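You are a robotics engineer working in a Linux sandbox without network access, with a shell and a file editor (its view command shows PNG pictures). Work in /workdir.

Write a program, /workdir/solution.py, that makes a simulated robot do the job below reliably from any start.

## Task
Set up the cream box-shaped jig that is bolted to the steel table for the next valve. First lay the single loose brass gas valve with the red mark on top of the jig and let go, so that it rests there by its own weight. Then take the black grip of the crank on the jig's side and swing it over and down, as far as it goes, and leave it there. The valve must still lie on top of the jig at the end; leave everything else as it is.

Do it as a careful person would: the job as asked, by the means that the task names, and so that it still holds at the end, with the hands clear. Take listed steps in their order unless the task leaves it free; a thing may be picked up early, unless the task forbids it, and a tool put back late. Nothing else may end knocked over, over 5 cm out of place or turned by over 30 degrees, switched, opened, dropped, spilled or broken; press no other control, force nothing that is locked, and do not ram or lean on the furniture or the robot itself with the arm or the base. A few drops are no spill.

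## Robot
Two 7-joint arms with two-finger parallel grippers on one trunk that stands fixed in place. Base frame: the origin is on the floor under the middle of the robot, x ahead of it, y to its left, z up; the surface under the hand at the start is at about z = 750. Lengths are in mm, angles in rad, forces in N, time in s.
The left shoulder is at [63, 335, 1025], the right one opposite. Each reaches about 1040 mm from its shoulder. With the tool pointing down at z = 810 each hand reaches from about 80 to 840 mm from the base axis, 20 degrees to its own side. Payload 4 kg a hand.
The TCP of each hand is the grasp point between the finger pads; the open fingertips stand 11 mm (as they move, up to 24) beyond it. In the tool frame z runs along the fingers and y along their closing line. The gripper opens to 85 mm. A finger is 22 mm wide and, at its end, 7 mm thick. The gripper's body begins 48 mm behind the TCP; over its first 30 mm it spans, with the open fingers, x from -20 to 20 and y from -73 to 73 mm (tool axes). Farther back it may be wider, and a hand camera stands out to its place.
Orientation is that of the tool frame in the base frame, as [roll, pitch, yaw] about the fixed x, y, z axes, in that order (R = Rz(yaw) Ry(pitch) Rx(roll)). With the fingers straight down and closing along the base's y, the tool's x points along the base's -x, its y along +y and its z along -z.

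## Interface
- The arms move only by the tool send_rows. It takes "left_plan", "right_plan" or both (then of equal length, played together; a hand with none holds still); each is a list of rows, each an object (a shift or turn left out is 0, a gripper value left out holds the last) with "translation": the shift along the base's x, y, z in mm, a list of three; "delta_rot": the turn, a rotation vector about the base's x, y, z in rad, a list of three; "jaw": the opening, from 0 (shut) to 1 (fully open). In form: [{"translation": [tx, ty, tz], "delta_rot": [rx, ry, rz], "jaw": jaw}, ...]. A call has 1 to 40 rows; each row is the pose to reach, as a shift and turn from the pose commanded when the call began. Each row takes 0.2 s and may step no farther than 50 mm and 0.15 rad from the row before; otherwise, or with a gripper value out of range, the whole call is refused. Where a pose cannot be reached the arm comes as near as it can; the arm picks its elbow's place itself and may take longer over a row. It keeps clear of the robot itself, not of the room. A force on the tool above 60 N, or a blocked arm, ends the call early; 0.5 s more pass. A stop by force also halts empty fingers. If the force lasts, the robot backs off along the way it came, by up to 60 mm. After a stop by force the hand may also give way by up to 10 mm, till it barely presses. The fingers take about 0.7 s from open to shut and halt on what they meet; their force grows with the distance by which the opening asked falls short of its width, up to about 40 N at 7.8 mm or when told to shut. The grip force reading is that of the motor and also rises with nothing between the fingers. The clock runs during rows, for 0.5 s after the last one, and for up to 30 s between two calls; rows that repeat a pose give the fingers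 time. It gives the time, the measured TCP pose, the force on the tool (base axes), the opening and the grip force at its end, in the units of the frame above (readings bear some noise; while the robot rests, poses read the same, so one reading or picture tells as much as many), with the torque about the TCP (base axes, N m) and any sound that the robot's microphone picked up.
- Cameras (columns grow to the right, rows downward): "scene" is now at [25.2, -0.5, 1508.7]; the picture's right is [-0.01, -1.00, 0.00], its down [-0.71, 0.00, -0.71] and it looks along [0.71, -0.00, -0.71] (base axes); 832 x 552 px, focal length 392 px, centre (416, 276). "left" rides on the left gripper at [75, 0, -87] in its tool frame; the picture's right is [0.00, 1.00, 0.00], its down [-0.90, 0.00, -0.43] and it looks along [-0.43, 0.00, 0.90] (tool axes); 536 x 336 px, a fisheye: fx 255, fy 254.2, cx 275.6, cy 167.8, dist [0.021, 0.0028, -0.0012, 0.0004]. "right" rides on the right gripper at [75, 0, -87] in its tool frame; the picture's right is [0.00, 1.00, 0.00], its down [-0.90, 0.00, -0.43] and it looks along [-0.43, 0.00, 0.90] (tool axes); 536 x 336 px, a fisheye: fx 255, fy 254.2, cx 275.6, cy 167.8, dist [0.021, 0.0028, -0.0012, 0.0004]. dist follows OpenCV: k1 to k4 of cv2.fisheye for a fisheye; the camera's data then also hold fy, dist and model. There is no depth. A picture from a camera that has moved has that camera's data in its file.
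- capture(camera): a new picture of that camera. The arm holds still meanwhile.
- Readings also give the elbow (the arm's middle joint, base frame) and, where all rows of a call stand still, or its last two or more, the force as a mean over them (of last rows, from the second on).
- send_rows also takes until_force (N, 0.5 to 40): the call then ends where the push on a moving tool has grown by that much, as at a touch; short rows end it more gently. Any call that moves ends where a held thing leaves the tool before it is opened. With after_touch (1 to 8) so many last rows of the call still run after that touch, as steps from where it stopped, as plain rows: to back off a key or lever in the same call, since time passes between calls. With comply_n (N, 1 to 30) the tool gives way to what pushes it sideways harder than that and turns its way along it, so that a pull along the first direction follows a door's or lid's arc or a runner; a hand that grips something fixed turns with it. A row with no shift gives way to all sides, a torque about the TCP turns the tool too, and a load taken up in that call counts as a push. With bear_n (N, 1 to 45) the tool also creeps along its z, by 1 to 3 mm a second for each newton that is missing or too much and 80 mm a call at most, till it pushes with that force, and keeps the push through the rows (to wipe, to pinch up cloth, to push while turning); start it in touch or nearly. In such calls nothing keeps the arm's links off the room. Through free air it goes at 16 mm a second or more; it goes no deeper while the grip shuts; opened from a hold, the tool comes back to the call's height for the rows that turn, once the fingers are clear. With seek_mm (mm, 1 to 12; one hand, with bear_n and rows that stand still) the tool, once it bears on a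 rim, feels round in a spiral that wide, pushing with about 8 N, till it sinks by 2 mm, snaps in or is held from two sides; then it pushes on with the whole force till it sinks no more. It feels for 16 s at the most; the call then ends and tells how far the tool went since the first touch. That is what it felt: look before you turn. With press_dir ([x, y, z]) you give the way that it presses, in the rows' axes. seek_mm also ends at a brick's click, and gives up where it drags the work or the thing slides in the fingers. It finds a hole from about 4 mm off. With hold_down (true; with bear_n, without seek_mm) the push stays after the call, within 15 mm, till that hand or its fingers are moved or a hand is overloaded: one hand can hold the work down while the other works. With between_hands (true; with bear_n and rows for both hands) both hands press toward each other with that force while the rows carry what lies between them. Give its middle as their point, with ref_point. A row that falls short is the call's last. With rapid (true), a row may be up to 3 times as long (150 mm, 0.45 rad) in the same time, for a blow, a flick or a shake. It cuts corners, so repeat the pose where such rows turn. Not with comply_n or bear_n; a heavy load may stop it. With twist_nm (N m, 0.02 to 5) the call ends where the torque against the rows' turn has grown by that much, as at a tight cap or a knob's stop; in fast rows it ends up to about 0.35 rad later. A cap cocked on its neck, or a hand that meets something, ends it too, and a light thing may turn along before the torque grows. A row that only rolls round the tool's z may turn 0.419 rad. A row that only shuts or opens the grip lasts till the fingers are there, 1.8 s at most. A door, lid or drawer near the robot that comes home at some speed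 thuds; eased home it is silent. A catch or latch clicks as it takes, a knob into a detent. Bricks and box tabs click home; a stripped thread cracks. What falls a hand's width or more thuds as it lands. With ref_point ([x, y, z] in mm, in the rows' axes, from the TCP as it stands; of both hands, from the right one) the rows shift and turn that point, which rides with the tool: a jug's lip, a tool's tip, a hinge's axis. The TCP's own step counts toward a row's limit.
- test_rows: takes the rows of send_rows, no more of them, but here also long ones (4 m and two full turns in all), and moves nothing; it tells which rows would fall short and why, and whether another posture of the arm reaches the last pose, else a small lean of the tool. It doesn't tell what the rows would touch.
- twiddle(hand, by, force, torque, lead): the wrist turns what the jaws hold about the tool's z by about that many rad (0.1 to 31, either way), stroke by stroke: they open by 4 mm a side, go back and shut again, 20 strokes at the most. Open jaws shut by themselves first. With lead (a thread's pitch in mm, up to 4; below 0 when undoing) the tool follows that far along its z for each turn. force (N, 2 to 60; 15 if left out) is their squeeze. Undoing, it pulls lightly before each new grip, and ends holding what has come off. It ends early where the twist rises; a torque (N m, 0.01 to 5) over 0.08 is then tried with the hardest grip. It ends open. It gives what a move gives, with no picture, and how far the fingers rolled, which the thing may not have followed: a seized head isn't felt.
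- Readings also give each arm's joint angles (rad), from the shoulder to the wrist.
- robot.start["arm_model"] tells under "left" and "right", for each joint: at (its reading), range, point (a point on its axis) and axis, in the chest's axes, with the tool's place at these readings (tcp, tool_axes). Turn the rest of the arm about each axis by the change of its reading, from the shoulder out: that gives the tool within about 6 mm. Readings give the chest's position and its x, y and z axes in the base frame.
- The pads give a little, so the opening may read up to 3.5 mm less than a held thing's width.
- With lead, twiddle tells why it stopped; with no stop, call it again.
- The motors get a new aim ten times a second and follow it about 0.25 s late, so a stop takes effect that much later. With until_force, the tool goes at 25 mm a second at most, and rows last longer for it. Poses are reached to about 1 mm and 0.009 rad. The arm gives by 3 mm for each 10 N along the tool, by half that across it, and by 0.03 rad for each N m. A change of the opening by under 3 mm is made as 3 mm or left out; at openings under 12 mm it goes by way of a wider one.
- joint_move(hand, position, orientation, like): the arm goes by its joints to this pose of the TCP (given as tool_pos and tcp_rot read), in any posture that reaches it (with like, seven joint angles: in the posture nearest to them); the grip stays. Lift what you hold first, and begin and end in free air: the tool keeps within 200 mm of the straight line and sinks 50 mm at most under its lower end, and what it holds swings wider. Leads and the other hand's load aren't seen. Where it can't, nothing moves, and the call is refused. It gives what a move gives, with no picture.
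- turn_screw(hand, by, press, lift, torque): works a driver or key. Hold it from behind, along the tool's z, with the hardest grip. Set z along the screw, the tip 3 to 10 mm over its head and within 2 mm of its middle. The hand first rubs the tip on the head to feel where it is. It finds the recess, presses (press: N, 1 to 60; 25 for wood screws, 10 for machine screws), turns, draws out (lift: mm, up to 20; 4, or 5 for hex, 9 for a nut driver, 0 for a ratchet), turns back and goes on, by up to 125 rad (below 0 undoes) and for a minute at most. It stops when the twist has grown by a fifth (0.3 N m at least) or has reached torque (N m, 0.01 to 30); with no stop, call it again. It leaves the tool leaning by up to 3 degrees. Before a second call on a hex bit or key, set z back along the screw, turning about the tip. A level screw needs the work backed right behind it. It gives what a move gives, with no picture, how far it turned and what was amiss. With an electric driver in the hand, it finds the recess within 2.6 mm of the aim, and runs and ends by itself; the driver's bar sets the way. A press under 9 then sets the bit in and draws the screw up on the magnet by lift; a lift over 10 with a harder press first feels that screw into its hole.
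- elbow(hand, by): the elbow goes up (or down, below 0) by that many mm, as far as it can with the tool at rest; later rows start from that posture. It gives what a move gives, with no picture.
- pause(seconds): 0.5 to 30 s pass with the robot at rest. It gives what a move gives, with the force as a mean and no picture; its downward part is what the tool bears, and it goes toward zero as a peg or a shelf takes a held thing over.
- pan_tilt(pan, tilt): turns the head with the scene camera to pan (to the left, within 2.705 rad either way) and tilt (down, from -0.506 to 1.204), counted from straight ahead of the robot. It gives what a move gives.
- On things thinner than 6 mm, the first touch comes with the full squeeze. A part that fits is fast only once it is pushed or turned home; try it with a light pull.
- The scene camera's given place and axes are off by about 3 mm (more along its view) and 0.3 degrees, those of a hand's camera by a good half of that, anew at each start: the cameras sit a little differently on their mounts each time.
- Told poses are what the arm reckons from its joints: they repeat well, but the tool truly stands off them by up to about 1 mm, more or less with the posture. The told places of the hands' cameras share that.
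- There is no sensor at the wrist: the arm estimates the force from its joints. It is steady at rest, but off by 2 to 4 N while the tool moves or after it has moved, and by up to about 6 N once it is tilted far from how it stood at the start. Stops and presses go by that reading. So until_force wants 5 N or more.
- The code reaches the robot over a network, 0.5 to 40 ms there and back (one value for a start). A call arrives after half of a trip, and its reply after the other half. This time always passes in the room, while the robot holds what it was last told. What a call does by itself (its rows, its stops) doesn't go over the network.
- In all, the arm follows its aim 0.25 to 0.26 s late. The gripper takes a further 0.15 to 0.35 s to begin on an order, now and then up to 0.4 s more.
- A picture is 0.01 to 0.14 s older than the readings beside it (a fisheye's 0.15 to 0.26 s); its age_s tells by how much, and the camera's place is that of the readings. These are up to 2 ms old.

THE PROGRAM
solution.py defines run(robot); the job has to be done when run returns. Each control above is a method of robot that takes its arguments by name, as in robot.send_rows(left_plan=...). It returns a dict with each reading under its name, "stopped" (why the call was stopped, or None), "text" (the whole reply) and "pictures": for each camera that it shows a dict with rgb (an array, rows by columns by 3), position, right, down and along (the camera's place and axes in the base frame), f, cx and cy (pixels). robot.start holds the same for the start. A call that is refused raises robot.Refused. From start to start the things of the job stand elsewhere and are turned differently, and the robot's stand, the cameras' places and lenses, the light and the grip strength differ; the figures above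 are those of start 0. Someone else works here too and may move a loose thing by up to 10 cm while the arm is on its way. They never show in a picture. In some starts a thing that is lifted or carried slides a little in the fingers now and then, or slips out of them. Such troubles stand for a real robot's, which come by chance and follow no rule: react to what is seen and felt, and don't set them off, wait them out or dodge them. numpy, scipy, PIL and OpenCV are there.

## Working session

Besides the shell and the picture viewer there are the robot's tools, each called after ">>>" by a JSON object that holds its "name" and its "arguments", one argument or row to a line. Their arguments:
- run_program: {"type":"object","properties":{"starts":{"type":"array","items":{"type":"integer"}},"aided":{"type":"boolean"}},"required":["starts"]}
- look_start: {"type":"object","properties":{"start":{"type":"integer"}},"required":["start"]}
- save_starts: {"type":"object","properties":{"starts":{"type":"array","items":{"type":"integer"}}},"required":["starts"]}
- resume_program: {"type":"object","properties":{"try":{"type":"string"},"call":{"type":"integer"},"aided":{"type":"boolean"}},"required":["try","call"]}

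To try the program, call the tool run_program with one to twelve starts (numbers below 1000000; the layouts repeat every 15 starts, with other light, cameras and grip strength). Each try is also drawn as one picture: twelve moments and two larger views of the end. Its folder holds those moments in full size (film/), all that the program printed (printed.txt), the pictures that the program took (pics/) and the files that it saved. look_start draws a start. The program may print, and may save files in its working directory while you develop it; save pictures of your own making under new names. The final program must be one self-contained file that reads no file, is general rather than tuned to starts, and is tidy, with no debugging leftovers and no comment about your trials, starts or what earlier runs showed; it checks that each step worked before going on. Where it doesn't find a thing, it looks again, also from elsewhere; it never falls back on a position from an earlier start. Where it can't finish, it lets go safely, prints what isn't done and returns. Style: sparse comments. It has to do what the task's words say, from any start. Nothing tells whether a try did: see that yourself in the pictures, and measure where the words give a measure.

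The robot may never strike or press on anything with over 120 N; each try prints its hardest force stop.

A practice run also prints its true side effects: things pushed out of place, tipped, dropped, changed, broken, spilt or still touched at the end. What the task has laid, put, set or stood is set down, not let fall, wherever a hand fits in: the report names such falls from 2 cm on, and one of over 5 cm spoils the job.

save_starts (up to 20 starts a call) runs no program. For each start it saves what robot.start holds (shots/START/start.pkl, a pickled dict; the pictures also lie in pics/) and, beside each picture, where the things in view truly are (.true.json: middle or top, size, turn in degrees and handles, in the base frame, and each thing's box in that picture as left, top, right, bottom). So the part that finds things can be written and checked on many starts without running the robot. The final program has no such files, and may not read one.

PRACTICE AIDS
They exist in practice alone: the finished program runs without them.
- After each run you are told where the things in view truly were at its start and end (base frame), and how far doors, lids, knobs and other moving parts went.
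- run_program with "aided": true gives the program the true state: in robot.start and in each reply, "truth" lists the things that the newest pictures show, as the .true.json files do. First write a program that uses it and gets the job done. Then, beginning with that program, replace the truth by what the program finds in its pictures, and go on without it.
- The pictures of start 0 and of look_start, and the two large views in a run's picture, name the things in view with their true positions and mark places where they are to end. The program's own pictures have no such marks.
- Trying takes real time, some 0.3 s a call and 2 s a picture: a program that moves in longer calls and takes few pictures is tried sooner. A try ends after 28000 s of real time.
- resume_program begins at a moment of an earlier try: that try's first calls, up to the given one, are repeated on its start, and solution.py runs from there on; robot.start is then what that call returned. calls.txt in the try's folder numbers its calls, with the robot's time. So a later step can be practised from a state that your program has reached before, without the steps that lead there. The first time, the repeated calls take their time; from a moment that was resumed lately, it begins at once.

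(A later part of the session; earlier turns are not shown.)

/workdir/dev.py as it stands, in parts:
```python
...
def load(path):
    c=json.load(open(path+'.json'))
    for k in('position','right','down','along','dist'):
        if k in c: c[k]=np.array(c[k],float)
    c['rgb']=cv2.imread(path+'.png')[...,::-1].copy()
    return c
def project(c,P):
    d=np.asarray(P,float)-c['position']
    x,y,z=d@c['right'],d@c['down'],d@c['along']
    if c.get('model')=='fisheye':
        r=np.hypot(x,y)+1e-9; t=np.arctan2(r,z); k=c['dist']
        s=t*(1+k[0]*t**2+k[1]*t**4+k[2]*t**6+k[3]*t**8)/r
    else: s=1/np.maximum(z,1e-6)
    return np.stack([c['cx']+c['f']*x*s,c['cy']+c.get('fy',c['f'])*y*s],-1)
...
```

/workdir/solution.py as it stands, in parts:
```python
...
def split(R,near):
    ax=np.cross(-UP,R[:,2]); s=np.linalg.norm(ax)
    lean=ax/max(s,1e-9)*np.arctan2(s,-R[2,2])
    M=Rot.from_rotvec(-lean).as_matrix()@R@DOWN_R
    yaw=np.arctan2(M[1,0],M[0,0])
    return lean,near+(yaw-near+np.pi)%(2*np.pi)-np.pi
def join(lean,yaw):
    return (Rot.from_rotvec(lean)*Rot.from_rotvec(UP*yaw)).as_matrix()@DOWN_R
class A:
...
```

```bash
cd /workdir; cat > calib.py <<'E'
from dev import *
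from scipy.ndimage import map_coordinates
from scipy.optimize import least_squares
t=np.radians(20);u=np.array([np.cos(t),np.sin(t),0]);v=np.array([-np.sin(t),np.cos(t),0]);Z=np.array([0,0,1.])
O=np.array([706,170,0.])
def edge(c,img,P,n,sign,span=14):
    s=np.linspace(-span,span,113)
    uv=project(c,P[:,None]+s[None,:,None]*n)
    val=map_coordinates(img,[uv[...,1],uv[...,0]],order=1).mean(0)
    g=sign*np.gradient(val); k=g.argmax(); w=np.clip(g-.5*g[k],0,None)*(abs(s-s[k])<4)
    return (w*s).sum()/w.sum()
for z in (946,950,954,958):
  print('z',z)
  for name in ('003_start0/pics/012_right','003_start0/pics/016_right','003_start0/pics/019_right','002_start0/pics/015_right','003_start0/pics/006_scene'):
    c=load('runs/'+name); f=c['rgb'].astype(float); img=(f[...,0]+f[...,1])/2-f[...,2]
    L=lambda a,b: O+z*Z+np.linspace(a,b,30)@np.array([u,v])
    r=[-172+edge(c,img,L([-172,-80],[-172,0]),u,1),152+edge(c,img,L([152,-95],[152,-60]),u,-1),-108+edge(c,img,L([60,-108],[130,-108]),v,1),-108+edge(c,img,L([-160,-108],[-80,-108]),v,1),97+edge(c,img,L([-70,97],[0,97]),v,-1),18+edge(c,img,L([18,-30],[18,40]),u,-1)]
    d=c['position']-O
    print(name[-9:],np.round(r,1),'cam',np.round([d@u,d@v,d[2]]))
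print('grip')
H=np.array([734,0,990.])
for name in ('003_start0/pics/012_right','003_start0/pics/016_right','003_start0/pics/019_right','003_start0/pics/023_right','003_start0/pics/027_right','003_start0/pics/030_right'):
    c=load('runs/'+name); img=c['rgb'].astype(float).mean(2)
    d=H-c['position']; n=np.cross(d,v); n/=np.linalg.norm(n)
    L=H+np.linspace(-30,10,20)[:,None]*v
    a=-11+edge(c,img,L-11*n,n,-1,7);b=11+edge(c,img,L+11*n,n,1,7)
    L=H+np.linspace(-4,4,5)[:,None]*n
    print(name[-9:],np.round([a,b,(a+b)/2,b-a],1),np.round([n@u,n[2]],2),'end',round(-42+edge(c,img,L-42*v,v,-1),1),'camv',round(-d@v))
E
python3 calib.py
```

```text
z 946
012_right [-175.5  164.9 -106.6 -106.2  110.3   24.7] cam [ -98. -100. 1224.]
016_right [-176.1  165.3 -110.6  -98.1  108.5   24.6] cam [ -98.  -20. 1183.]
019_right [-177.3  165.1 -105.4 -105.   110.7   24.3] cam [ -68. -167. 1194.]
015_right [-175.7  162.3 -113.6 -112.6  102.3   23.3] cam [-216.  -21. 1198.]
006_scene [-162.8  148.  -113.  -112.3  100.7   30. ] cam [-701.   74. 1504.]
z 950
012_right [-174.3  162.3 -106.5 -106.1  108.6   23. ] cam [ -98. -100. 1224.]
016_right [-174.8  163.2 -109.1  -96.9  106.3   22.5] cam [ -98.  -20. 1183.]
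019_right [-175.4  162.6 -106.5 -106.   109.9   22.9] cam [ -68. -167. 1194.]
015_right [-176.4  156.3 -112.2 -111.1  100.4   19.5] cam [-216.  -21. 1198.]
006_scene [-166.6  165.4 -111.7 -111.   100.5   30.9] cam [-701.   74. 1504.]
z 954
012_right [-173.2  158.5 -106.4 -106.   105.5   21.2] cam [ -98. -100. 1224.]
016_right [-173.5  158.8 -107.6  -96.2  104.2   20.4] cam [ -98.  -20. 1183.]
019_right [-173.7  158.8 -107.4 -107.   106.7   21.4] cam [ -68. -167. 1194.]
015_right [-177.   150.3 -110.7 -109.7   98.4   15.7] cam [-216.  -21. 1198.]
006_scene [-170.5  164.5 -110.4 -109.6  100.3   28.8] cam [-701.   74. 1504.]
z 958
012_right [-172.1  154.7 -106.3 -105.9  102.5   19.5] cam [ -98. -100. 1224.]
016_right [-172.1  154.3 -106.1  -95.5  102.    18.4] cam [ -98.  -20. 1183.]
019_right [-171.9  155.  -108.4 -108.   102.1   20. ] cam [ -68. -167. 1194.]
015_right [-177.7  144.3 -109.3 -108.2   96.5   11.9] cam [-216.  -21. 1198.]
006_scene [-174.4  160.3 -109.1 -108.3  100.1   23.5] cam [-701.   74. 1504.]
grip
012_right [-11.6   9.7  -0.9  21.3] [0.96 0.27] end -37.6 camv 69
016_right [-12.1   9.5  -1.3  21.6] [0.95 0.32] end -44.2 camv 149
019_right [-11.8   9.8  -1.   21.5] [0.98 0.18] end -34.2 camv 2
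023_right [-9.5 11.   0.7 20.5] [0.7  0.72] end -34.9 camv 0
027_right [-8.5 12.9  2.2 21.5] [0.43 0.9 ] end -38.6 camv -85
030_right [-9.5 12.3  1.4 21.8] [0.43 0.9 ] end -39.0 camv -85
```

```bash
cd /workdir; mkdir -p src; cat > src/a_model.py <<'E'
"""Lay the red-marked valve on the jig, then swing the jig's crank over to its stop."""
import itertools

import cv2
import numpy as np
from scipy import ndimage
from scipy.optimize import minimize
from scipy.spatial.transform import Rotation

UP = np.array([0.0, 0.0, 1.0])
FINGERS_DOWN = np.diag([-1.0, 1.0, -1.0])
TABLE = 750.0

# Jig frame: origin in the middle of the top plate, x toward the dark pad, y along the crank's axis.
TOP = TABLE + 208.0
PLATE = np.array([163.5, 104.5])
PAD = ((28.0, -43.0), (160.0, 77.0))
PIVOT = np.array([62.0, -117.5, -108.0])
GRIP_FROM_PIVOT = np.array([-85.0, -56.0, 140.0])
GRIP_ENDS = (-30.0, 50.0)
GRIP_RADIUS = 11.0
SPOTS = ((-35.0, 0.0), (-50.0, -20.0), (-70.0, -35.0), (-95.0, -45.0))

# Valve: lengths along its axis from the middle of the body, toward the nozzle.
VALVE_HEIGHT = 26.0
MARK_AT, PORT_AT = -9.5, 5.0
VALVE_ENDS = (-45.0, 30.0)

HAND_LENGTH = 310.0
WRIST_RANGE = (275.0, 720.0)
FULL_OPENING = 85.0
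VALVE_OPENING = 44.0
CRANK_OPENING = 64.0


class Stuck(Exception):
    """A step cannot be finished."""


def turn(vector):
    return Rotation.from_rotvec(vector).as_matrix()


def heading(angle):
    return np.array([np.cos(angle), np.sin(angle), 0.0])


def azimuth(vector):
    return np.arctan2(vector[1], vector[0])


def wrap(angle):
    return (angle + np.pi) % (2 * np.pi) - np.pi


def leaning(direction, lean):
    """Tool axes with the fingers leaning from straight down toward a heading, camera on top."""
    x = heading(direction) * np.cos(lean) + UP * np.sin(lean)
    z = heading(direction) * np.sin(lean) - UP * np.cos(lean)
    return np.column_stack([x, np.cross(z, x), z])


# A pose is [x, y, z, lean about x, lean about y, yaw]; the yaw is unwrapped, as the wrist's is.
def pose_of(position, axes, yaw_near):
    normal = np.cross(-UP, axes[:, 2])
    sine = np.linalg.norm(normal)
    lean = normal / max(sine, 1e-9) * np.arctan2(sine, -axes[2, 2])
    yaw = azimuth((turn(-lean) @ axes @ FINGERS_DOWN)[:, 0])
    return np.r_[position, lean[:2], yaw_near + wrap(yaw - yaw_near)]


def axes_of(pose):
    zero = np.zeros(pose.shape[:-1] + (1,))
    lean = turn(np.concatenate([pose[..., 3:5], zero], -1))
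    return lean @ turn(pose[..., 5:] * UP) @ FINGERS_DOWN


def shifted(pose, shift):
    return pose + np.r_[shift, 0, 0, 0]


def backed(pose, distance):
    return shifted(pose, -distance * axes_of(pose)[:, 2])


def between(corners, step=30.0, swing=0.11):
    """Poses along straight legs, without the first corner."""
    legs = []
    for a, b in zip(corners, corners[1:]):
        d = b - a
        count = max(np.linalg.norm(d[:3]) / step, (np.linalg.norm(d[3:5]) + abs(d[5])) / swing)
        legs.append(np.linspace(a, b, int(count) + 2)[1:])
    return np.vstack(legs)


def segment_distance(points, a, b):
    t = np.clip((points - a) @ (b - a) / ((b - a) @ (b - a)), 0, 1)
    return np.linalg.norm(points - a - t[..., None] * (b - a), axis=-1)


class Jig:
    def __init__(self, x, y, yaw, crank=0.0):
        self.origin, self.yaw, self.crank = np.array([x, y, TOP]), yaw, crank
        self.axes = turn(UP * yaw)
        self.ahead, self.left = self.axes[:, 0], self.axes[:, 1]

    def at(self, local):
        return self.origin + np.asarray(local, float) @ self.axes.T

    def local(self, points):
        return (points - self.origin) @ self.axes

    def covers(self, point, margin=0.0):
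        return bool(np.all(np.abs(self.local(point)[:2]) < PLATE - margin))

    def grip(self, angle):
        return self.at(PIVOT + turn([0, angle, 0]) @ GRIP_FROM_PIVOT)

    def crank_angle_at(self, point):
        arm = self.local(point) - PIVOT
        return np.arctan2(arm[0], arm[2]) - np.arctan2(GRIP_FROM_PIVOT[0], GRIP_FROM_PIVOT[2])

    def distance(self, points):
        local = self.local(points)
        over = np.concatenate([np.abs(local[..., :2]) - PLATE, local[..., 2:] - 10], -1)
        box = np.linalg.norm(np.maximum(over, 0), axis=-1)
        tip, root = (self.grip(self.crank) + end * self.left for end in GRIP_ENDS)
        grip = segment_distance(points, tip, root) - GRIP_RADIUS
        arm = segment_distance(points, root, self.at(PIVOT)) - 20
        return np.minimum(box, np.minimum(grip, arm))


E
cat > src/c_motion.py <<'E'
def hand_spheres(opening, holding):
    """Rows of [x, y, z, radius] in the tool frame that cover the hand, its camera and its load."""
    half = opening / 2
    spheres = [(0, 0, z, 44) for z in (-100, -150, -200, -250)]
    spheres += [(0, 0, -HAND_LENGTH, 54), (78, 0, -98, 30)]
    for side in (-1, 1):
        spheres += [(0, side * (half + 3), 10, 14), (0, side * (half + 8), -14, 16),
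                    (0, side * (half + 14), -38, 21), (0, side * 45, -62, 28),
                    (55, side * 28, -155, 28)]
        if holding:
            spheres.append((side * 28, 0, 15, 26))
    return np.array(spheres, float)


class Arm:
    def __init__(self, robot, side):
        self.robot, self.side, self.state = robot, side, robot.start
        chest = np.array(robot.start["chest position"]), np.array(robot.start["chest axes"])
        self.shoulder = chest[0] + robot.start["arm_model"][side]["point"][1] @ chest[1]
        self.aim = self.measured()

    def read(self, name):
        return self.state[f"{self.side}_{name}"]

    def bearing(self, position):
        return azimuth(position - self.shoulder)

    def pose(self, position, axes):
        """The pose whose yaw lies within the wrist's range."""
        return pose_of(position, axes, self.bearing(position) - np.pi)

    def measured(self):
        position, joints = np.array(self.read("tool_pos")), self.read("joint angles")
        axes = Rotation.from_euler("xyz", self.read("tcp_rot")).as_matrix()
        return pose_of(position, axes, self.bearing(position) - np.pi + joints[4] + joints[6])

    def wrist(self, poses):
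        return poses[..., :3] - HAND_LENGTH * axes_of(poses)[..., 2]

    def stretch(self, poses):
        return np.linalg.norm(self.wrist(poses) - self.shoulder, axis=-1)

    def reaches(self, poses):
        stretch = self.stretch(poses)
        return bool(np.all((stretch > WRIST_RANGE[0]) & (stretch < WRIST_RANGE[1])))

    def clearance(self, poses, jig, opening, holding=False):
        """The least distance of hand and forearm from the jig."""
        poses = np.atleast_2d(poses)
        spheres = hand_spheres(opening, holding)
        centres = poses[:, None, :3] + spheres[:, :3] @ axes_of(poses).transpose(0, 2, 1)
        wrist = self.wrist(poses)[:, None]
        forearm = wrist + (self.shoulder - wrist) * np.array([0.1, 0.2, 0.3])[:, None]
        return min((jig.distance(centres) - spheres[:, 3]).min(), jig.distance(forearm).min() - 55)

    def play(self, poses, opening=None, **options):
        """Send the poses as rows; False where a call was stopped."""
        jaw = {} if opening is None else {"jaw": opening / FULL_OPENING}
        for first in range(0, len(poses), 25):
            part, back = poses[first:first + 25], axes_of(self.aim).T
            rows = [{"translation": (pose[:3] - self.aim[:3]).tolist(),
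                     "delta_rot": Rotation.from_matrix(axes_of(pose) @ back).as_rotvec().tolist(),
                     **jaw} for pose in part]
            self.state = self.robot.send_rows(**{f"{self.side}_plan": rows}, **options)
            self.aim = self.measured() if self.state["stopped"] else part[-1]
            if self.state["stopped"]:
                return False
        return True

    def rest(self, seconds=0.5):
        self.state = self.robot.pause(seconds=seconds)

    def miss(self, pose):
        off = self.measured() - pose
        return np.linalg.norm(off[:3]) + 50 * np.linalg.norm(np.r_[off[3:5], wrap(off[5])])

    def move(self, *corners, opening=None, step=30.0, swing=0.11, **options):
        """Go through free air along straight legs; True once the hand stands at the last corner."""
        goal = corners[-1]
        for _ in range(2):
            if not self.play(between([self.aim, *corners], step, swing), opening, **options):
                return False
            if self.miss(goal) > 2.5:
                self.rest(0.7)
            if self.miss(goal) < 3.5:
                return True
            self.aim, corners = self.measured(), [goal]
        return self.miss(goal) < 8

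    def set_opening(self, opening):
        self.play([self.aim], opening)
        self.rest()
        return self.read("gripper_width")

    def holds(self):
        return 14 < self.read("gripper_width") < 36 and self.read("finger_force") > 8

    def route(self, start, goal, jig, opening, holding=False):
        """The corners of a short way that stays in reach and clear of the jig, or None."""
        hub = jig.at([-290, -270, 0])
        low, high = sorted((start, goal), key=lambda pose: pose[2])
        ways = [[goal]]
        for share, top in itertools.product((0, 0.3, 0.6, 1), (high[2], TOP + 100)):
            via = low[:2] + share * (hub[:2] - low[:2])
            way = [np.r_[via, low[2:]], np.r_[via, top, high[3:]]]
            ways.append((way if low is start else way[::-1]) + [goal])
        ends = self.clearance(np.array([start, goal]), jig, opening, holding)
        best, best_cost = None, np.inf
        for way in ways:
            poses = between([start, *way], 15)
            room = self.clearance(poses, jig, opening, holding)
            slack = max(self.stretch(start), WRIST_RANGE[1])
            stretch = self.stretch(poses)
            if room < min(ends - 2, 15) or stretch.max() > slack or stretch.min() < WRIST_RANGE[0]:
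                continue
            cost = len(poses) + 3 * max(0, 40 - room)
            if cost < best_cost:
                best, best_cost = way, cost
        return best


def finger_reach(opening):
    """How far the fingertips stand beyond the TCP."""
    return 24 - 13 * (opening / FULL_OPENING) ** 2


def grasp_pose(arm, valve, direction, lean, roll):
    """Pads on the valve's flanks, as low as the fingertips can go."""
    axes = turn(heading(direction) * roll) @ leaning(direction, lean)
    corners = np.array([(x, side * (opening / 2 + 7), finger_reach(opening))
                        for x in (-11, 11) for side in (-1, 1) for opening in (22, VALVE_OPENING)])
    height = 3.0 - VALVE_HEIGHT / 2 - (corners @ axes[2]).min()
    return arm.pose(valve + axes[:, 2] * height / axes[2, 2], axes)


def laying_pose(arm, jig, lean):
    """The pose that lays the valve flat, as near the plate's middle as the arm gets, and its rank."""
    for rank, spot in enumerate(SPOTS):
        middle = jig.at([*spot, VALVE_HEIGHT / 2])
        pose = grasp_pose(arm, middle, arm.bearing(middle), lean, 0.0)
        if arm.reaches(np.array([pose, shifted(pose, 55 * UP), backed(pose, 60)])):
            return pose, rank
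    return None, len(SPOTS)


def plan_grasp(arm, jig, valve, yaw):
    """The best (grasp, lean) with which the valve can be both taken and laid on the jig."""
    options = []
    for lean in np.radians([30, 25, 20, 15, 10, 35, 40, 45]):
        laying, rank = laying_pose(arm, jig, lean)
        if laying is None:
            continue
        for direction, roll in itertools.product((yaw, yaw + np.pi), np.radians(range(-24, 25, 4))):
            aside = abs(wrap(direction - arm.bearing(valve)))
            if aside > 2.2:
                continue
            grasp = grasp_pose(arm, valve, direction, lean, roll)
            approach = np.array([backed(grasp, distance) for distance in (0, 30, 60)])
            if not arm.reaches(approach):
                continue
            room = arm.clearance(approach, jig, VALVE_OPENING)
            if room > 10:
                cost = 3 * abs(lean - 0.5) + 10 * abs(roll) + 0.3 * (rank + aside)
                options.append((cost + 0.12 * max(0, 35 - room), len(options), grasp, lean))
    return min(options)[2:] if options else None


E
cat > test_plan.py <<'E'
import pickle,time
exec(open('src/a_model.py').read()+open('src/c_motion.py').read())
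class R: start=pickle.load(open('shots/0/start.pkl','rb'))
arm=Arm(R,'right')
import json
np.set_printoptions(precision=1,suppress=True,linewidth=160)
def truejig(c): 
    o=np.array(c,float)+turn(UP*np.radians(20))@[-8.6,-2.1,0]; return Jig(o[0],o[1],np.radians(20))
def show(jig,V,yaw):
    t=time.time();g=plan_grasp(arm,jig,V,yaw)
    if g is None: return 'NONE'
    G,lean=g; A=axes_of(G); L,rank=laying_pose(arm,jig,lean)
    up=backed(G,60); w=arm.route(up,shifted(L,55*UP),jig,22,True)
    return f'lean {np.degrees(lean):.0f} roll {np.degrees(np.arcsin(A[2,1])):.0f} rank {rank} z {G[2]:.0f} room {arm.clearance(np.array([G,up]),jig,44):.0f} stretch {arm.stretch(G):.0f} way {None if w is None else (len(w),round(arm.clearance(between([up,*w]),jig,22,True)))} t {time.time()-t:.2f}'
for s in range(15):
    T={t['name']:t for c in('left','right','scene') for t in json.load(open(f'shots/{s}/pics/000_{c}.true.json'))['things']}
    v=T['red-dot gas valve'];print(s,show(truejig(T['bolted assembly jig']['centre']),np.array(v['centre']),np.radians(v['yaw'])))
for V,J in (((783,15),(656,270)),((752,-125),(706,120)),((810,-128),(706,120)),((860,-160),(706,120))):
    print(V)
    for yaw in range(0,180,20): print('  ',yaw,show(truejig([*J,0]),np.array([*V,763.]),np.radians(yaw)))
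E
python3 test_plan.py
```

```text
0 lean 30 roll 0 rank 0 z 779 room 232 stretch 454 way (3, 21) t 0.04
1 lean 30 roll -0 rank 0 z 779 room 193 stretch 470 way (3, 21) t 0.08
2 lean 30 roll -16 rank 0 z 783 room 38 stretch 623 way (3, 21) t 0.03
3 lean 30 roll 0 rank 0 z 779 room 172 stretch 395 way (3, 21) t 0.07
4 lean 30 roll -16 rank 0 z 783 room 37 stretch 548 way (3, 21) t 0.04
5 lean 30 roll 0 rank 0 z 779 room 213 stretch 460 way (3, 21) t 0.07
6 lean 30 roll 0 rank 0 z 779 room 150 stretch 388 way (3, 21) t 0.04
7 lean 30 roll 0 rank 0 z 779 room 133 stretch 458 way (3, 21) t 0.07
8 lean 30 roll 8 rank 0 z 781 room 46 stretch 713 way (3, 21) t 0.05
9 lean 45 roll 0 rank 0 z 777 room 34 stretch 547 way (3, 16) t 0.04
10 lean 30 roll 0 rank 0 z 779 room 237 stretch 439 way (3, 21) t 0.04
11 lean 10 roll -0 rank 2 z 778 room 245 stretch 288 way (3, 27) t 0.03
12 lean 30 roll -0 rank 0 z 779 room 227 stretch 346 way (3, 21) t 0.03
13 lean 30 roll -0 rank 0 z 779 room 207 stretch 338 way (3, 21) t 0.04
14 lean 30 roll 0 rank 0 z 779 room 223 stretch 361 way (3, 21) t 0.03
(783, 15)
   0 lean 30 roll -12 rank 0 z 782 room 35 stretch 630 way (3, 21) t 0.03
   20 lean 45 roll 0 rank 0 z 777 room 44 stretch 574 way (3, 16) t 0.03
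   40 lean 30 roll 0 rank 0 z 779 room 36 stretch 647 way (3, 21) t 0.03
   60 lean 30 roll -0 rank 0 z 779 room 57 stretch 676 way (3, 21) t 0.03
   80 lean 35 roll 0 rank 0 z 778 room 84 stretch 711 way (3, 19) t 0.04
   100 lean 30 roll 12 rank 0 z 782 room 60 stretch 717 way (3, 21) t 0.04
   120 lean 25 roll 24 rank 1 z 786 room 68 stretch 707 way (3, 22) t 0.03
   140 lean 30 roll -24 rank 0 z 786 room 21 stretch 635 way (3, 21) t 0.04
   160 lean 30 roll -20 rank 0 z 785 room 39 stretch 618 way (3, 21) t 0.03
(752, -125)
   0 lean 40 roll 0 rank 0 z 778 room 35 stretch 526 way (3, 17) t 0.04
   20 lean 40 roll -0 rank 0 z 778 room 44 stretch 513 way (3, 17) t 0.04
   40 lean 35 roll 0 rank 0 z 778 room 38 stretch 556 way (3, 19) t 0.04
   60 lean 35 roll -0 rank 0 z 778 room 43 stretch 601 way (3, 19) t 0.04
   80 lean 35 roll 0 rank 0 z 778 room 45 stretch 661 way (3, 19) t 0.05
   100 lean 35 roll 4 rank 0 z 779 room 48 stretch 708 way (3, 19) t 0.06
   120 lean 25 roll 12 rank 0 z 782 room 39 stretch 712 way (3, 22) t 0.05
   140 lean 25 roll -20 rank 0 z 785 room 39 stretch 564 way (3, 22) t 0.05
   160 lean 35 roll -12 rank 0 z 782 room 34 stretch 542 way (3, 19) t 0.04
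(810, -128)
   0 lean 45 roll -0 rank 0 z 777 room 23 stretch 559 way (3, 16) t 0.04
   20 lean 45 roll 0 rank 0 z 777 room 41 stretch 548 way (3, 16) t 0.04
   40 lean 35 roll 0 rank 0 z 778 room 40 stretch 613 way (3, 19) t 0.04
   60 lean 30 roll -0 rank 0 z 779 room 44 stretch 673 way (3, 21) t 0.04
   80 lean 35 roll -0 rank 0 z 778 room 65 stretch 719 way (3, 19) t 0.05
   100 lean 30 roll 16 rank 0 z 783 room 46 stretch 702 way (3, 21) t 0.05
   120 lean 20 roll 20 rank 0 z 785 room 39 stretch 718 way (3, 24) t 0.05
   140 lean 25 roll -24 rank 0 z 786 room 32 stretch 598 way (3, 22) t 0.05
   160 lean 25 roll -20 rank 0 z 785 room 41 stretch 604 way (3, 22) t 0.04
(860, -160)
   0 lean 30 roll -4 rank 0 z 780 room 39 stretch 656 way (3, 21) t 0.03
   20 lean 30 roll 0 rank 0 z 779 room 44 stretch 658 way (3, 21) t 0.04
   40 lean 30 roll 0 rank 0 z 779 room 69 stretch 680 way (3, 21) t 0.03
   60 lean 35 roll -0 rank 0 z 778 room 97 stretch 707 way (3, 19) t 0.03
   80 lean 30 roll 12 rank 0 z 782 room 79 stretch 714 way (3, 20) t 0.04
   100 lean 20 roll 20 rank 0 z 785 room 57 stretch 717 way (3, 24) t 0.04
   120 lean 10 roll -16 rank 3 z 782 room 27 stretch 720 way (3, 26) t 0.05
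   140 lean 15 roll -16 rank 1 z 783 room 35 stretch 700 way (3, 25) t 0.03
   160 lean 20 roll -12 rank 0 z 782 room 41 stretch 692 way (3, 22) t 0.03
```

```bash
cd /workdir; python3 - <<'E'
s=open('src/c_motion.py').read()
s=s.replace("""            if aside > 2.2:
                continue
""","")
s=s.replace("""                cost = 3 * abs(lean - 0.5) + 10 * abs(roll) + 0.3 * (rank + aside)
                options.append((cost + 0.12 * max(0, 35 - room), len(options), grasp, lean))
""","""                cost = 3 * abs(lean - 0.5) + 10 * abs(roll) + 0.3 * (rank + aside)
                cost += 0.15 * max(0, 28 - room) + 8 * max(0, aside - 2.7)
                options.append((cost, len(options), grasp, lean))
""")
open('src/c_motion.py','w').write(s)
E
cat > src/b_vision.py <<'E'
class View:
    """A white-balanced picture with its camera."""

    def __init__(self, picture, gain):
        self.picture = picture
        self.position = np.array(picture["position"], float)
        self.axes = np.column_stack([picture[name] for name in ("right", "down", "along")])
        self.centre = np.array([picture["cx"], picture["cy"]])
        self.focal = np.array([picture["f"], picture.get("fy", picture["f"])])
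        self.rgb = (picture["rgb"] * gain).astype(np.float32)
        red, green, blue = self.rgb.transpose(2, 0, 1)
        self.grey = self.rgb.mean(2)
        self.redness = (red - green - np.abs(green - blue)) / (red + 25)
        self.yellow = np.minimum(red, green) - blue - np.maximum(red - 1.25 * green, 0)

    def project(self, points):
        local = (points - self.position) @ self.axes
        radius = np.linalg.norm(local[..., :2], axis=-1) + 1e-9
        angle = np.arctan2(radius, local[..., 2])
        if self.picture.get("model") == "fisheye":
            bent = angle * np.polyval([*self.picture["dist"][::-1], 1], angle ** 2)
        else:
            bent = np.tan(np.minimum(angle, 1.5))
        return self.centre + self.focal * local[..., :2] * (bent / radius)[..., None]

    def sample(self, image, points):
        """The image's values at a two-dimensional array of points; NaN outside the picture."""
        pixels = self.project(points).astype(np.float32)
        return cv2.remap(image, pixels[..., 0], pixels[..., 1], cv2.INTER_LINEAR,
                         borderValue=(np.nan,) * 3)


def white_balance(picture):
    """Channel gains that make the steel, which fills most of the picture, grey."""
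    pixels = picture["rgb"].reshape(-1, 3).astype(float)
    pixels = pixels[(pixels.min(1) > 70) & (pixels.max(1) < 240)]
    if len(pixels) < 500:
        return np.ones(3)
    return 1 / np.median(pixels / pixels.mean(1, keepdims=True), axis=0)


def plane(middle, half_size, pitch):
    """A level grid of points; rows run along y and columns along x."""
    half_x, half_y = np.broadcast_to(half_size, 2)
    x, y = np.meshgrid(np.arange(-half_x, half_x + 0.1, pitch), np.arange(-half_y, half_y + 0.1, pitch))
    return np.stack([x, y, np.zeros_like(x)], -1) + middle


def on_pad(local):
    return np.all((local[..., :2] > PAD[0]) & (local[..., :2] < PAD[1]), -1)


def find_jig(view):
    """Match the cream plate, with its dark pad, over the whole workplace."""
    grid = plane([700, 100, TOP], (520, 680), 5)
    cream = np.nan_to_num(view.sample(view.yellow, grid))
    cream = np.clip(cream, 0, max(np.percentile(cream, 98.5), 10))
    patch = plane([0, 0, 0], 220, 5)
    best = (0.0, None)
    for yaw in np.radians(range(0, 360, 4)):
        local = patch @ turn(UP * yaw)
        template = np.all(np.abs(local[..., :2]) < PLATE, -1) & ~on_pad(local)
        match = cv2.matchTemplate(cream, template.astype(np.float32), cv2.TM_CCOEFF_NORMED)
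        _, score, _, (column, row) = cv2.minMaxLoc(match)
        if score > best[0]:
            best = (score, Jig(*grid[row + len(patch) // 2, column + len(patch) // 2, :2], wrap(yaw)))
    return fit_jig(view, best[1]) if best[0] > 0.55 else None


def fit_jig(view, jig):
    """Refine the jig's place on the plate's outline; None if no outline is there."""
    along = np.linspace(-0.93, 0.93, 40)
    edges = [(np.c_[along * PLATE[0], np.full(40, side * PLATE[1])], (0, side)) for side in (-1, 1)]
    edges += [(np.c_[np.full(40, side * PLATE[0]), along * PLATE[1]], (side, 0)) for side in (-1, 1)]
    points = np.vstack([edge for edge, _ in edges])
    normals = np.repeat([normal for _, normal in edges], 40, axis=0)
    bare = ~on_pad(points - 12 * normals)
    points, normals = (np.c_[array, np.zeros(len(array))][bare] for array in (points, normals))
    level = np.nanmedian(view.sample(view.yellow, jig.at(plane([-60, 0, 0], 70, 5))))
    if not level > 8:
        return None
    cream = np.clip(view.yellow / level, 0.25, 0.75) * 2

    def misfit(params, band):
        trial = Jig(params[0], params[1], params[2] / 150)
        offsets = np.linspace(0.1, 1, 6)[:, None, None] * band * normals
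        inside, outside = (view.sample(cream, trial.at(points + way * offsets)) for way in (-1, 1))
        return -np.nan_to_num(inside - outside).mean()

    params = np.r_[jig.origin[:2], jig.yaw * 150]
    for band in (20, 6):
        simplex = params + np.vstack([np.zeros(3), np.eye(3) * band / 3])
        fit = minimize(misfit, params, args=(band,), method="Nelder-Mead",
                       options={"initial_simplex": simplex, "xatol": 0.05})
        params = fit.x
    return Jig(params[0], params[1], params[2] / 150, jig.crank) if fit.fun < -0.3 else None


def red_marks(view, middle, half_size, pitch):
    """The middles of red patches of about the mark's size in a level plane, reddest first."""
    grid = plane(middle, half_size, pitch)
    redness = np.nan_to_num(view.sample(view.redness, grid))
    labels, _ = ndimage.label(redness > 0.17)
    marks = []
    for label, box in enumerate(ndimage.find_objects(labels), 1):
        values = np.where(labels[box] == label, redness[box], 0)
        core = values > 0.55 * values.max()
        if 35 < core.sum() * pitch ** 2 < 450 and max(values.shape) * pitch < 45:
            marks.append((values.max(), grid[box][core].mean(0), grid[box][core]))
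    return sorted(marks, key=lambda mark: -mark[0])


def upright_valve(view, near, radius):
    """The valve's middle and yaw from the red mark and the black port beside it, or None."""
    for strength, mark, patch in red_marks(view, near + UP * VALVE_HEIGHT / 2, radius, 0.75):
        grid = plane(mark, 26, 0.5)
        bright = np.nan_to_num(view.sample(view.rgb, grid), nan=255).max(2)
        yaws = np.radians(np.arange(0, 360, 2.0))
        rim = np.array([heading(angle) for angle in np.radians(range(0, 360, 30))])
        ports = mark + (PORT_AT - MARK_AT) * np.array([heading(yaw) for yaw in yaws])
        inner, outer = (view.sample(view.rgb, ports[:, None] + size * rim).max(2) for size in (3.5, 7.5))
        contrast = np.nan_to_num((np.percentile(outer, 25, axis=1) - inner.mean(1)) / outer.mean(1))
        if strength > 0.3 and contrast.max() > 0.15:
            weights = np.maximum(contrast - 0.5 * contrast.max(), 0)
            yaw = np.angle(weights @ np.exp(1j * yaws))
            return mark - MARK_AT * heading(yaw) - UP * VALVE_HEIGHT / 2, yaw
    return None


def find_crank(view, jig):
    """The crank's angle at which the black grip stands out best, or None."""
    angles = np.radians(np.arange(-15, 125, 0.25))
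    grips = np.array([jig.grip(angle) for angle in angles])
    across = np.cross(grips - view.position, jig.left)
    across /= np.linalg.norm(across, axis=1, keepdims=True)
    lines = grips[:, None] + np.linspace(-22, 22, 12)[:, None] * jig.left

    def shade(offset):
        return np.log(view.sample(view.grey, lines + offset * across[:, None]) + 15)

    inside = np.mean([shade(offset) for offset in (-8, -4, 0, 4, 8)], axis=0)
    sides = [np.median((shade(13 * side) + shade(16 * side)) / 2 - inside, axis=1) for side in (-1, 1)]
    score = np.nan_to_num(np.minimum(*sides) + 0.25 * np.add(*sides))
    return angles[score.argmax()] if score.max() > 0.4 else None


E
cat > t_scene.py <<'E'
import pickle,json,time,glob
exec(open('src/a_model.py').read()+open('src/b_vision.py').read())
np.set_printoptions(precision=1,suppress=True,linewidth=160)
for s in range(20):
    T={t['name']:t for c in('left','right','scene') for t in json.load(open(f'shots/{s}/pics/000_{c}.true.json'))['things']}
    p=pickle.load(open(f'shots/{s}/start.pkl','rb'))['pictures']['scene']; g=white_balance(p); v=View(p,g)
    t=time.time(); j=find_jig(v); t=time.time()-t
    V=T['red-dot gas valve']; m=np.array(V['centre'])-7.5*heading(np.radians(V['yaw']))
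    ms=red_marks(v,[640,-100,776],(400,560),1.5)
    print(s,g*100,None if j is None else (j.local(np.array(T['bolted assembly jig']['centre']))[:2],round(np.degrees(j.yaw),1)),round(t,2),[(round(float(a),2),(b-m)[:2],int(len(c)*2.25)) for a,b,c in ms])
E
python3 t_scene.py
```

```text
0 [ 98.7  99.6 101.8] (array([11.3,  4.1]), np.float64(19.8)) 0.14 [(0.59, array([6.7, 2.3]), 150)]
1 [ 98.7 100.3 100.9] (array([16.8,  0.7]), np.float64(20.1)) 0.13 [(0.62, array([-2.4,  1.9]), 132)]
2 [ 99.4  99.9 100.8] (array([14.3,  2.4]), np.float64(20.2)) 0.13 [(0.35, array([2.3, 2.1]), 153)]
3 [100.   97.7 102.7] (array([21.7, -0.2]), np.float64(20.5)) 0.14 [(0.52, array([-3.9,  6.3]), 153)]
4 [100.   98.4 101.6] (array([16.4, 11.5]), np.float64(19.7)) 0.13 [(0.49, array([ 7.2, -8.4]), 155)]
5 [101.2  98.1 100.8] (array([16.8,  3.2]), np.float64(20.3)) 0.13 [(0.59, array([-0.4,  0.5]), 126)]
6 [105.6  97.5  97.6] (array([18.4, -4.8]), np.float64(20.1)) 0.13 [(0.48, array([-5.2,  3.8]), 162)]
7 [ 99.   98.5 102.7] (array([13.9,  2.2]), np.float64(20.4)) 0.13 [(0.54, array([ 6.5, -1.9]), 119)]
8 [103.2  98.4  98.5] (array([16.4,  0.8]), np.float64(20.2)) 0.14 [(0.47, array([-1.5,  3.6]), 130)]
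9 [105.2 100.4  94.9] (array([15.5,  1.1]), np.float64(20.0)) 0.14 [(0.46, array([ 1.7, -0.4]), 180)]
10 [102.2  98.5  99.5] (array([16.7,  0.5]), np.float64(20.4)) 0.13 [(0.39, array([-0.8,  0.4]), 180)]
11 [103.5  98.7  98.2] (array([14.1,  2.6]), np.float64(19.7)) 0.14 [(0.6, array([ 4.2, -0.5]), 157)]
12 [105.5  99.3  96.1] (array([19.6, -0.7]), np.float64(20.1)) 0.13 [(0.58, array([-10.8,   6.6]), 141)]
13 [101.4  98.8 100. ] (array([16. ,  6.1]), np.float64(19.7)) 0.13 [(0.47, array([-0.6, -3.4]), 123)]
14 [105.   98.   97.4] (array([15.4,  2.3]), np.float64(20.4)) 0.14 [(0.58, array([-1.3, -0.1]), 132)]
15 [103.7  99.1  97.5] (array([11.2,  5. ]), np.float64(20.1)) 0.13 [(0.52, array([7. , 0.2]), 153)]
16 [106.4  98.3  96. ] (array([14.3,  5.5]), np.float64(20.3)) 0.13 [(0.63, array([ 3.6, -3.2]), 126)]
17 [103.6  97.1  99.5] (array([17. ,  8.2]), np.float64(19.8)) 0.13 [(0.42, array([-0.2, -3.8]), 182)]
18 [ 99.3  99.8 101.1] (array([17.1,  4.6]), np.float64(20.4)) 0.13 [(0.6, array([ 0.3, -0.8]), 157)]
19 [100.7  98.3 101.2] (array([ 7.7, -2.5]), np.float64(20.2)) 0.13 [(0.53, array([8.9, 7.7]), 139)]
```

```bash
cd /workdir; python3 - <<'E'
s=open('src/b_vision.py').read()
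s=s.replace("""    level = np.nanmedian(""","""    facing = np.sum((jig.local(view.position) - points) * normals, axis=1) > 0
    points[facing, 2] -= PLATE_THICKNESS
    level = np.nanmedian(""")
open('src/b_vision.py','w').write(s)
s=open('src/a_model.py').read()
s=s.replace("PAD = ","PLATE_THICKNESS = 8.0\nPAD = ")
open('src/a_model.py','w').write(s)
E
python3 t_scene.py | sed 's/np.float64//; s/array//g' | cut -c1-60 | awk '{printf "%s | ", $0; if (NR%2==0) print ""}'
cat > src/d_job.py <<'E'
class Job:
    def __init__(self, robot):
        self.robot, self.arm = robot, Arm(robot, "right")
        self.gains = {name: white_balance(picture) for name, picture in robot.start["pictures"].items()}
        self.jig = None
        self.pending = ["lay the valve on the jig", "swing the crank down"]

    def look(self, camera="right"):
        self.arm.rest()
        return View(self.robot.capture(camera=camera)["pictures"][camera], self.gains[camera])

    def travel(self, goal, opening=None, holding=False):
        arm = self.arm
        width = max(arm.read("gripper_width"), opening or 0)
        way = arm.route(arm.aim, goal, self.jig, width, holding)
        return way is not None and arm.move(*way, opening=opening, step=24 if holding else 36)

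    def stand_back(self):
        """Draw the working hand out of the head camera's view."""
        arm = self.arm
        pose = arm.pose(arm.shoulder + [200, -70, 130], leaning(np.pi / 2, 0.0))
        if self.jig is None or not self.travel(pose):
            arm.move(np.r_[arm.aim[:2], max(arm.aim[2], TOP + 100), arm.aim[3:]], pose)

    def survey(self):
        idle = Arm(self.robot, "left")
        idle.move(np.r_[idle.shoulder + [140, -135, 195], idle.aim[3:]])
        self.stand_back()
        for pan, tilt in ((0.0, 0.85), (0.35, 0.75), (-0.35, 0.75)):
            self.robot.pan_tilt(pan=pan, tilt=tilt)
            view = self.look("scene")
            self.jig = find_jig(view)
            if self.jig is not None:
                return view
        raise Stuck("the jig was not found")

    def viewpoint(self, target):
        """A free pose from which the hand camera looks down on a point."""
        arm, best = self.arm, None
        for lean, aside, back, height in itertools.product(
                (0.5, 0.75, 0.2, 0.0), (0, 0.5, -0.5, 1.0), (20, 70, 120, 170), (130, 180)):
            direction = arm.bearing(target) + aside
            pose = arm.pose(target - back * heading(direction) + height * UP, leaning(direction, lean))
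            cost = back / 50 + abs(aside) + 2 * abs(lean - 0.5) + height / 100
            if (best is None or cost < best[0]) and arm.reaches(pose) \
                    and arm.clearance(pose, self.jig, FULL_OPENING) > 35:
                best = cost, pose
        return best and best[1]

    def see_valve(self, near, radius):
        return upright_valve(self.look(), near, radius)

    def find_valve(self, scene):
        marks = red_marks(scene, [640, -100, TABLE + VALVE_HEIGHT], (400, 560), 1.5)
        for _, mark, _ in marks[:3]:
            near = mark - UP * VALVE_HEIGHT / 2
            pose = self.viewpoint(near)
            if pose is not None and self.travel(pose, FULL_OPENING):
                found = self.see_valve(near, 150)
                if found:
                    return found
        return None

    def take_valve(self, valve, yaw):
        """Close in on the valve, looking again on the way; the lean it is held with, or None."""
        arm = self.arm
        for _ in range(5):
            plan = plan_grasp(arm, self.jig, valve, yaw)
            if plan is None:
                raise Stuck("the valve lies where the hand cannot take it")
            grasp, lean = plan
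            ready = backed(grasp, 60)
            if arm.miss(ready) < 14:
                break
            if not self.travel(ready, VALVE_OPENING):
                return None
            found = self.see_valve(valve, 130)
            if not found:
                return None
            valve, yaw = found
        else:
            return None
        arm.move(backed(grasp, 35), opening=VALVE_OPENING, step=12)
        if arm.move(grasp, step=5, until_force=12):
            found = self.see_valve(valve, 40)
            arm.set_opening(0)
        if arm.holds() and arm.move(shifted(grasp, 10 * UP), ready, step=10) and arm.holds():
            return lean
        arm.set_opening(VALVE_OPENING)
        arm.move(ready, step=12)
        return None

    def lay_valve(self, lean):
        """Carry the held valve to the plate, lower it till it touches and let go."""
        arm = self.arm
        laying, _ = laying_pose(arm, self.jig, lean)
        if not (self.travel(shifted(laying, 55 * UP), holding=True) and arm.holds()):
            return False
        self.look()
        if not arm.move(shifted(laying, 28 * UP), step=10):
            return False
        for _ in range(2):
            arm.play(between([arm.aim, shifted(laying, -8 * UP)], 2.5), until_force=8)
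            if arm.aim[2] < laying[2] + 6 or not arm.holds():
                break
        arm.set_opening(VALVE_OPENING)
        arm.move(backed(arm.aim, 60), step=10)
        return True

    def inspect_top(self):
        """From above the plate: refine the jig's place, read the crank and look for the valve."""
        arm, jig = self.arm, self.jig
        pose = arm.pose(jig.at([-100, -75, 130]), leaning(jig.yaw, 0.7))
        if not self.travel(pose, FULL_OPENING):
            raise Stuck("the hand cannot get above the jig")
        view = self.look()
        self.jig = fit_jig(view, jig) or jig
        angle = find_crank(view, self.jig)
        self.jig.crank = jig.crank if angle is None else angle
        found = upright_valve(view, jig.at([0, 0, VALVE_HEIGHT / 2]), 190)
        return bool(found) and self.jig.covers(found[0], 15)

    def grip_pose(self, angle, pitch):
        """The pads above and below the crank's grip, the camera on the side away from the jig."""
        jig = self.jig
        z = jig.ahead * np.cos(pitch) - UP * np.sin(pitch)
        axes = np.column_stack([-jig.left, np.cross(z, -jig.left), z])
        return self.arm.pose(jig.grip(angle) - 3 * z, axes)

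    def approach_crank(self):
        arm, jig = self.arm, self.jig
        free = jig.at([-190, -320, 150])
        if not self.travel(arm.pose(free, leaning(jig.yaw, 0.7)), CRANK_OPENING):
            raise Stuck("the hand cannot get beside the jig")
        # With the wrist bent upward, every joint stays far from its end through the swing.
        orientation = Rotation.from_matrix(axes_of(self.grip_pose(0, 0.3))).as_euler("xyz")
        try:
            arm.state = self.robot.joint_move(
                hand=arm.side, position=free.tolist(), orientation=orientation.tolist(),
                like=[-0.2, 0.7, -1.0, 2.1, -0.5, -1.2, -0.5])
            arm.rest()
            arm.aim = arm.measured()
        except self.robot.Refused:
            pass
        if not self.travel(backed(self.grip_pose(jig.crank, 0.1), 90)):
            raise Stuck("the hand cannot get to the crank")

    def stroke(self):
        """Turn the crank on, the hand turning with it; True if it met resistance."""
        arm, jig = self.arm, self.jig
        turns = np.radians(np.arange(0, 41, 1.25))
        poses = np.array([self.grip_pose(jig.crank + t, 0.1 + t) for t in turns])
        poses = poses[:np.argmax(np.r_[arm.stretch(poses) > WRIST_RANGE[1] - 8, True])]
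        if len(poses) < 4 or not arm.move(poses[0], opening=CRANK_OPENING, step=12, swing=0.06):
            raise Stuck("the hand cannot follow the crank")
        arm.set_opening(0)
        if not arm.holds():
            raise Stuck("the crank's grip is not between the fingers")
        give = np.r_[(arm.measured() - poses[0])[:3], 0, 0, 0]
        free = arm.play(poses + give, until_force=20)
        reached = arm.measured() - give
        arm.aim = arm.aim if free else arm.measured()
        jig.crank = jig.crank_angle_at(reached[:3] + 3 * axes_of(reached)[:, 2])
        arm.set_opening(CRANK_OPENING)
        return not free

    def swing_crank(self):
        """Stroke by stroke, until a fresh grip gets the crank no farther."""
        arm, jig = self.arm, self.jig
        self.approach_crank()
        self.look()
        for _ in range(9):
            before = jig.crank
            if self.stroke() and jig.crank - before < np.radians(2.5):
                break
        else:
            raise Stuck("the crank's stop was not reached")
        arm.move(backed(arm.aim, 90), step=15)
        seen = find_crank(self.look(), jig)
        return seen

    def run(self):
        scene = self.survey()
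        for _ in range(5):
            found = self.find_valve(scene)
            lean = found and self.take_valve(*found)
            if lean and self.lay_valve(lean) and self.inspect_top():
                break
            self.stand_back()
            scene = self.look("scene")
        else:
            raise Stuck("the valve was not brought onto the jig")
        self.swing_crank()
        self.stand_back()
        self.look("scene")


def run(robot):
    job = Job(robot)
    try:
        job.run()
    except (Stuck, robot.Refused) as trouble:
        print(f"Not done: {trouble}")
E
cat > src/z_dev.py <<'E'


# ---- development tracing
import json as _json
_cnt=[0]; _log=[]
def _fmt(x):
    if isinstance(x,Jig): return f'Jig({x.origin[0]:.1f},{x.origin[1]:.1f},{np.degrees(x.yaw):.2f},c{np.degrees(x.crank):.1f})'
    if isinstance(x,np.ndarray): return np.array2string(x,precision=2,suppress_small=True,max_line_width=200)
    if isinstance(x,(tuple,list)): return '('+', '.join(_fmt(y) for y in x)+')'
    if isinstance(x,float): return f'{x:.3f}'
    return str(x)[:40]
def _trace(owner,name):
    f=owner[name] if isinstance(owner,dict) else getattr(owner,name)
    def g(*a,**k):
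        r=f(*a,**k); print('  >',name,_fmt(r)); return r
    if isinstance(owner,dict): owner[name]=g
    else: setattr(owner,name,g)
for _n in DEV_FUNCS: _trace(globals(),_n)
for _n in DEV_METHODS: _trace(Job,_n)
class _Spy:
    def __init__(s,r): s._r=r; s.start=r.start; s.Refused=r.Refused
    def __getattr__(s,n):
        def f(**k):
            r=getattr(s._r,n)(**k); _cnt[0]+=1
            T={t['name']:t for t in r.get('truth',[])}
            v=T.get('red-dot gas valve'); c=T.get('assembly jig crank')
            tr=(f" V{v['centre']} {v.get('yaw')} t{v.get('tilt')}" if v else '')+(f" C{c['now']}" if c else '')
            if n=='capture':
                import pickle; pickle.dump(dict(pic=r['pictures'][k['camera']],cam=k['camera'],truth=T),open(f'cap{_cnt[0]:03d}.pkl','wb'))
                print(_cnt[0],'capture',k['camera'],tr)
            elif n in('send_rows','joint_move'):
                h='left' if 'left_plan' in k else 'right'
                extra=[l[:110] for l in r['text'].split('\n') if not l.startswith(('left','right_','right joints','time_s','chest','head'))]
                print(_cnt[0],r['time_s'],n[:5],len(k.get(h+'_plan',[])),r[h+'_tool_pos'],'F',r[h+'_force'],'w',r[h+'_gripper_width'],r[h+'_finger_force'],'q',np.round(r[h+'_joint angles'],1).tolist(),tr,*extra)
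            return r
        return f
_run=run
def run(robot): _run(_Spy(robot))
E
cat > build.sh <<'E'
#!/bin/bash
cd /workdir
cat src/a_model.py src/b_vision.py src/c_motion.py src/d_job.py > solution.py
if [ -n "$1" ]; then
cat >> solution.py <<X
DEV_FUNCS=[n for n in ('find_jig','fit_jig','upright_valve','tumbled_valve','find_crank','plan_grasp') if n in globals()]
DEV_METHODS=[n for n in ('find_valve','take_valve','lay_valve','inspect_top','stroke','swing_crank','travel','valve_on_top') if hasattr(Job,n)]
X
cat src/z_dev.py >> solution.py
[ -n "$2" ] && cat $2 >> solution.py
fi
python3 -m py_compile solution.py
E
chmod +x build.sh; ./build.sh dev
```

```text
0 [ 98.7  99.6 101.8] (([3.8, 4.1]), (19.9)) 0.13 [(0.59, ([ | 1 [ 98.7 100.3 100.9] (([11.3,  0.9]), (20.0)) 0.13 [(0.62,  | 
2 [ 99.4  99.9 100.8] (([8.8, 2.6]), (20.2)) 0.13 [(0.35, ([ | 3 [100.   97.7 102.7] (([14.9,  0.1]), (20.5)) 0.13 [(0.52,  | 
4 [100.   98.4 101.6] (([ 8.9, 11.4]), (19.8)) 0.13 [(0.49,  | 5 [101.2  98.1 100.8] (([10.8,  3.4]), (20.2)) 0.13 [(0.59,  | 
6 [105.6  97.5  97.6] (([12. , -4.4]), (20.1)) 0.13 [(0.48,  | 7 [ 99.   98.5 102.7] (([8. , 2.2]), (20.2)) 0.13 [(0.54, ([ | 
8 [103.2  98.4  98.5] (([10.8,  1.2]), (20.2)) 0.12 [(0.47,  | 9 [105.2 100.4  94.9] (([8.8, 1.5]), (20.0)) 0.13 [(0.46, ([ | 
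10 [102.2  98.5  99.5] (([10.8,  0.8]), (20.3)) 0.12 [(0.39, | 11 [103.5  98.7  98.2] (([7.4, 2.7]), (19.6)) 0.12 [(0.6, ([ | 
12 [105.5  99.3  96.1] (([13.8, -0.6]), (19.9)) 0.13 [(0.58, | 13 [101.4  98.8 100. ] (([15.2,  6.2]), (19.7)) 0.12 [(0.47, | 
14 [105.   98.   97.4] (([9.8, 2.5]), (20.2)) 0.13 [(0.58, ( | 15 [103.7  99.1  97.5] (([4.2, 5.1]), (20.0)) 0.13 [(0.52, ( | 
16 [106.4  98.3  96. ] (([8.9, 6. ]), (20.2)) 0.13 [(0.63, ( | 17 [103.6  97.1  99.5] (([10.2,  8.3]), (19.8)) 0.13 [(0.42, | 
18 [ 99.3  99.8 101.1] (([11.5,  5.1]), (20.2)) 0.13 [(0.6,  | 19 [100.7  98.3 101.2] (([ 1.4, -2.2]), (20.1)) 0.13 [(0.53, | 
```

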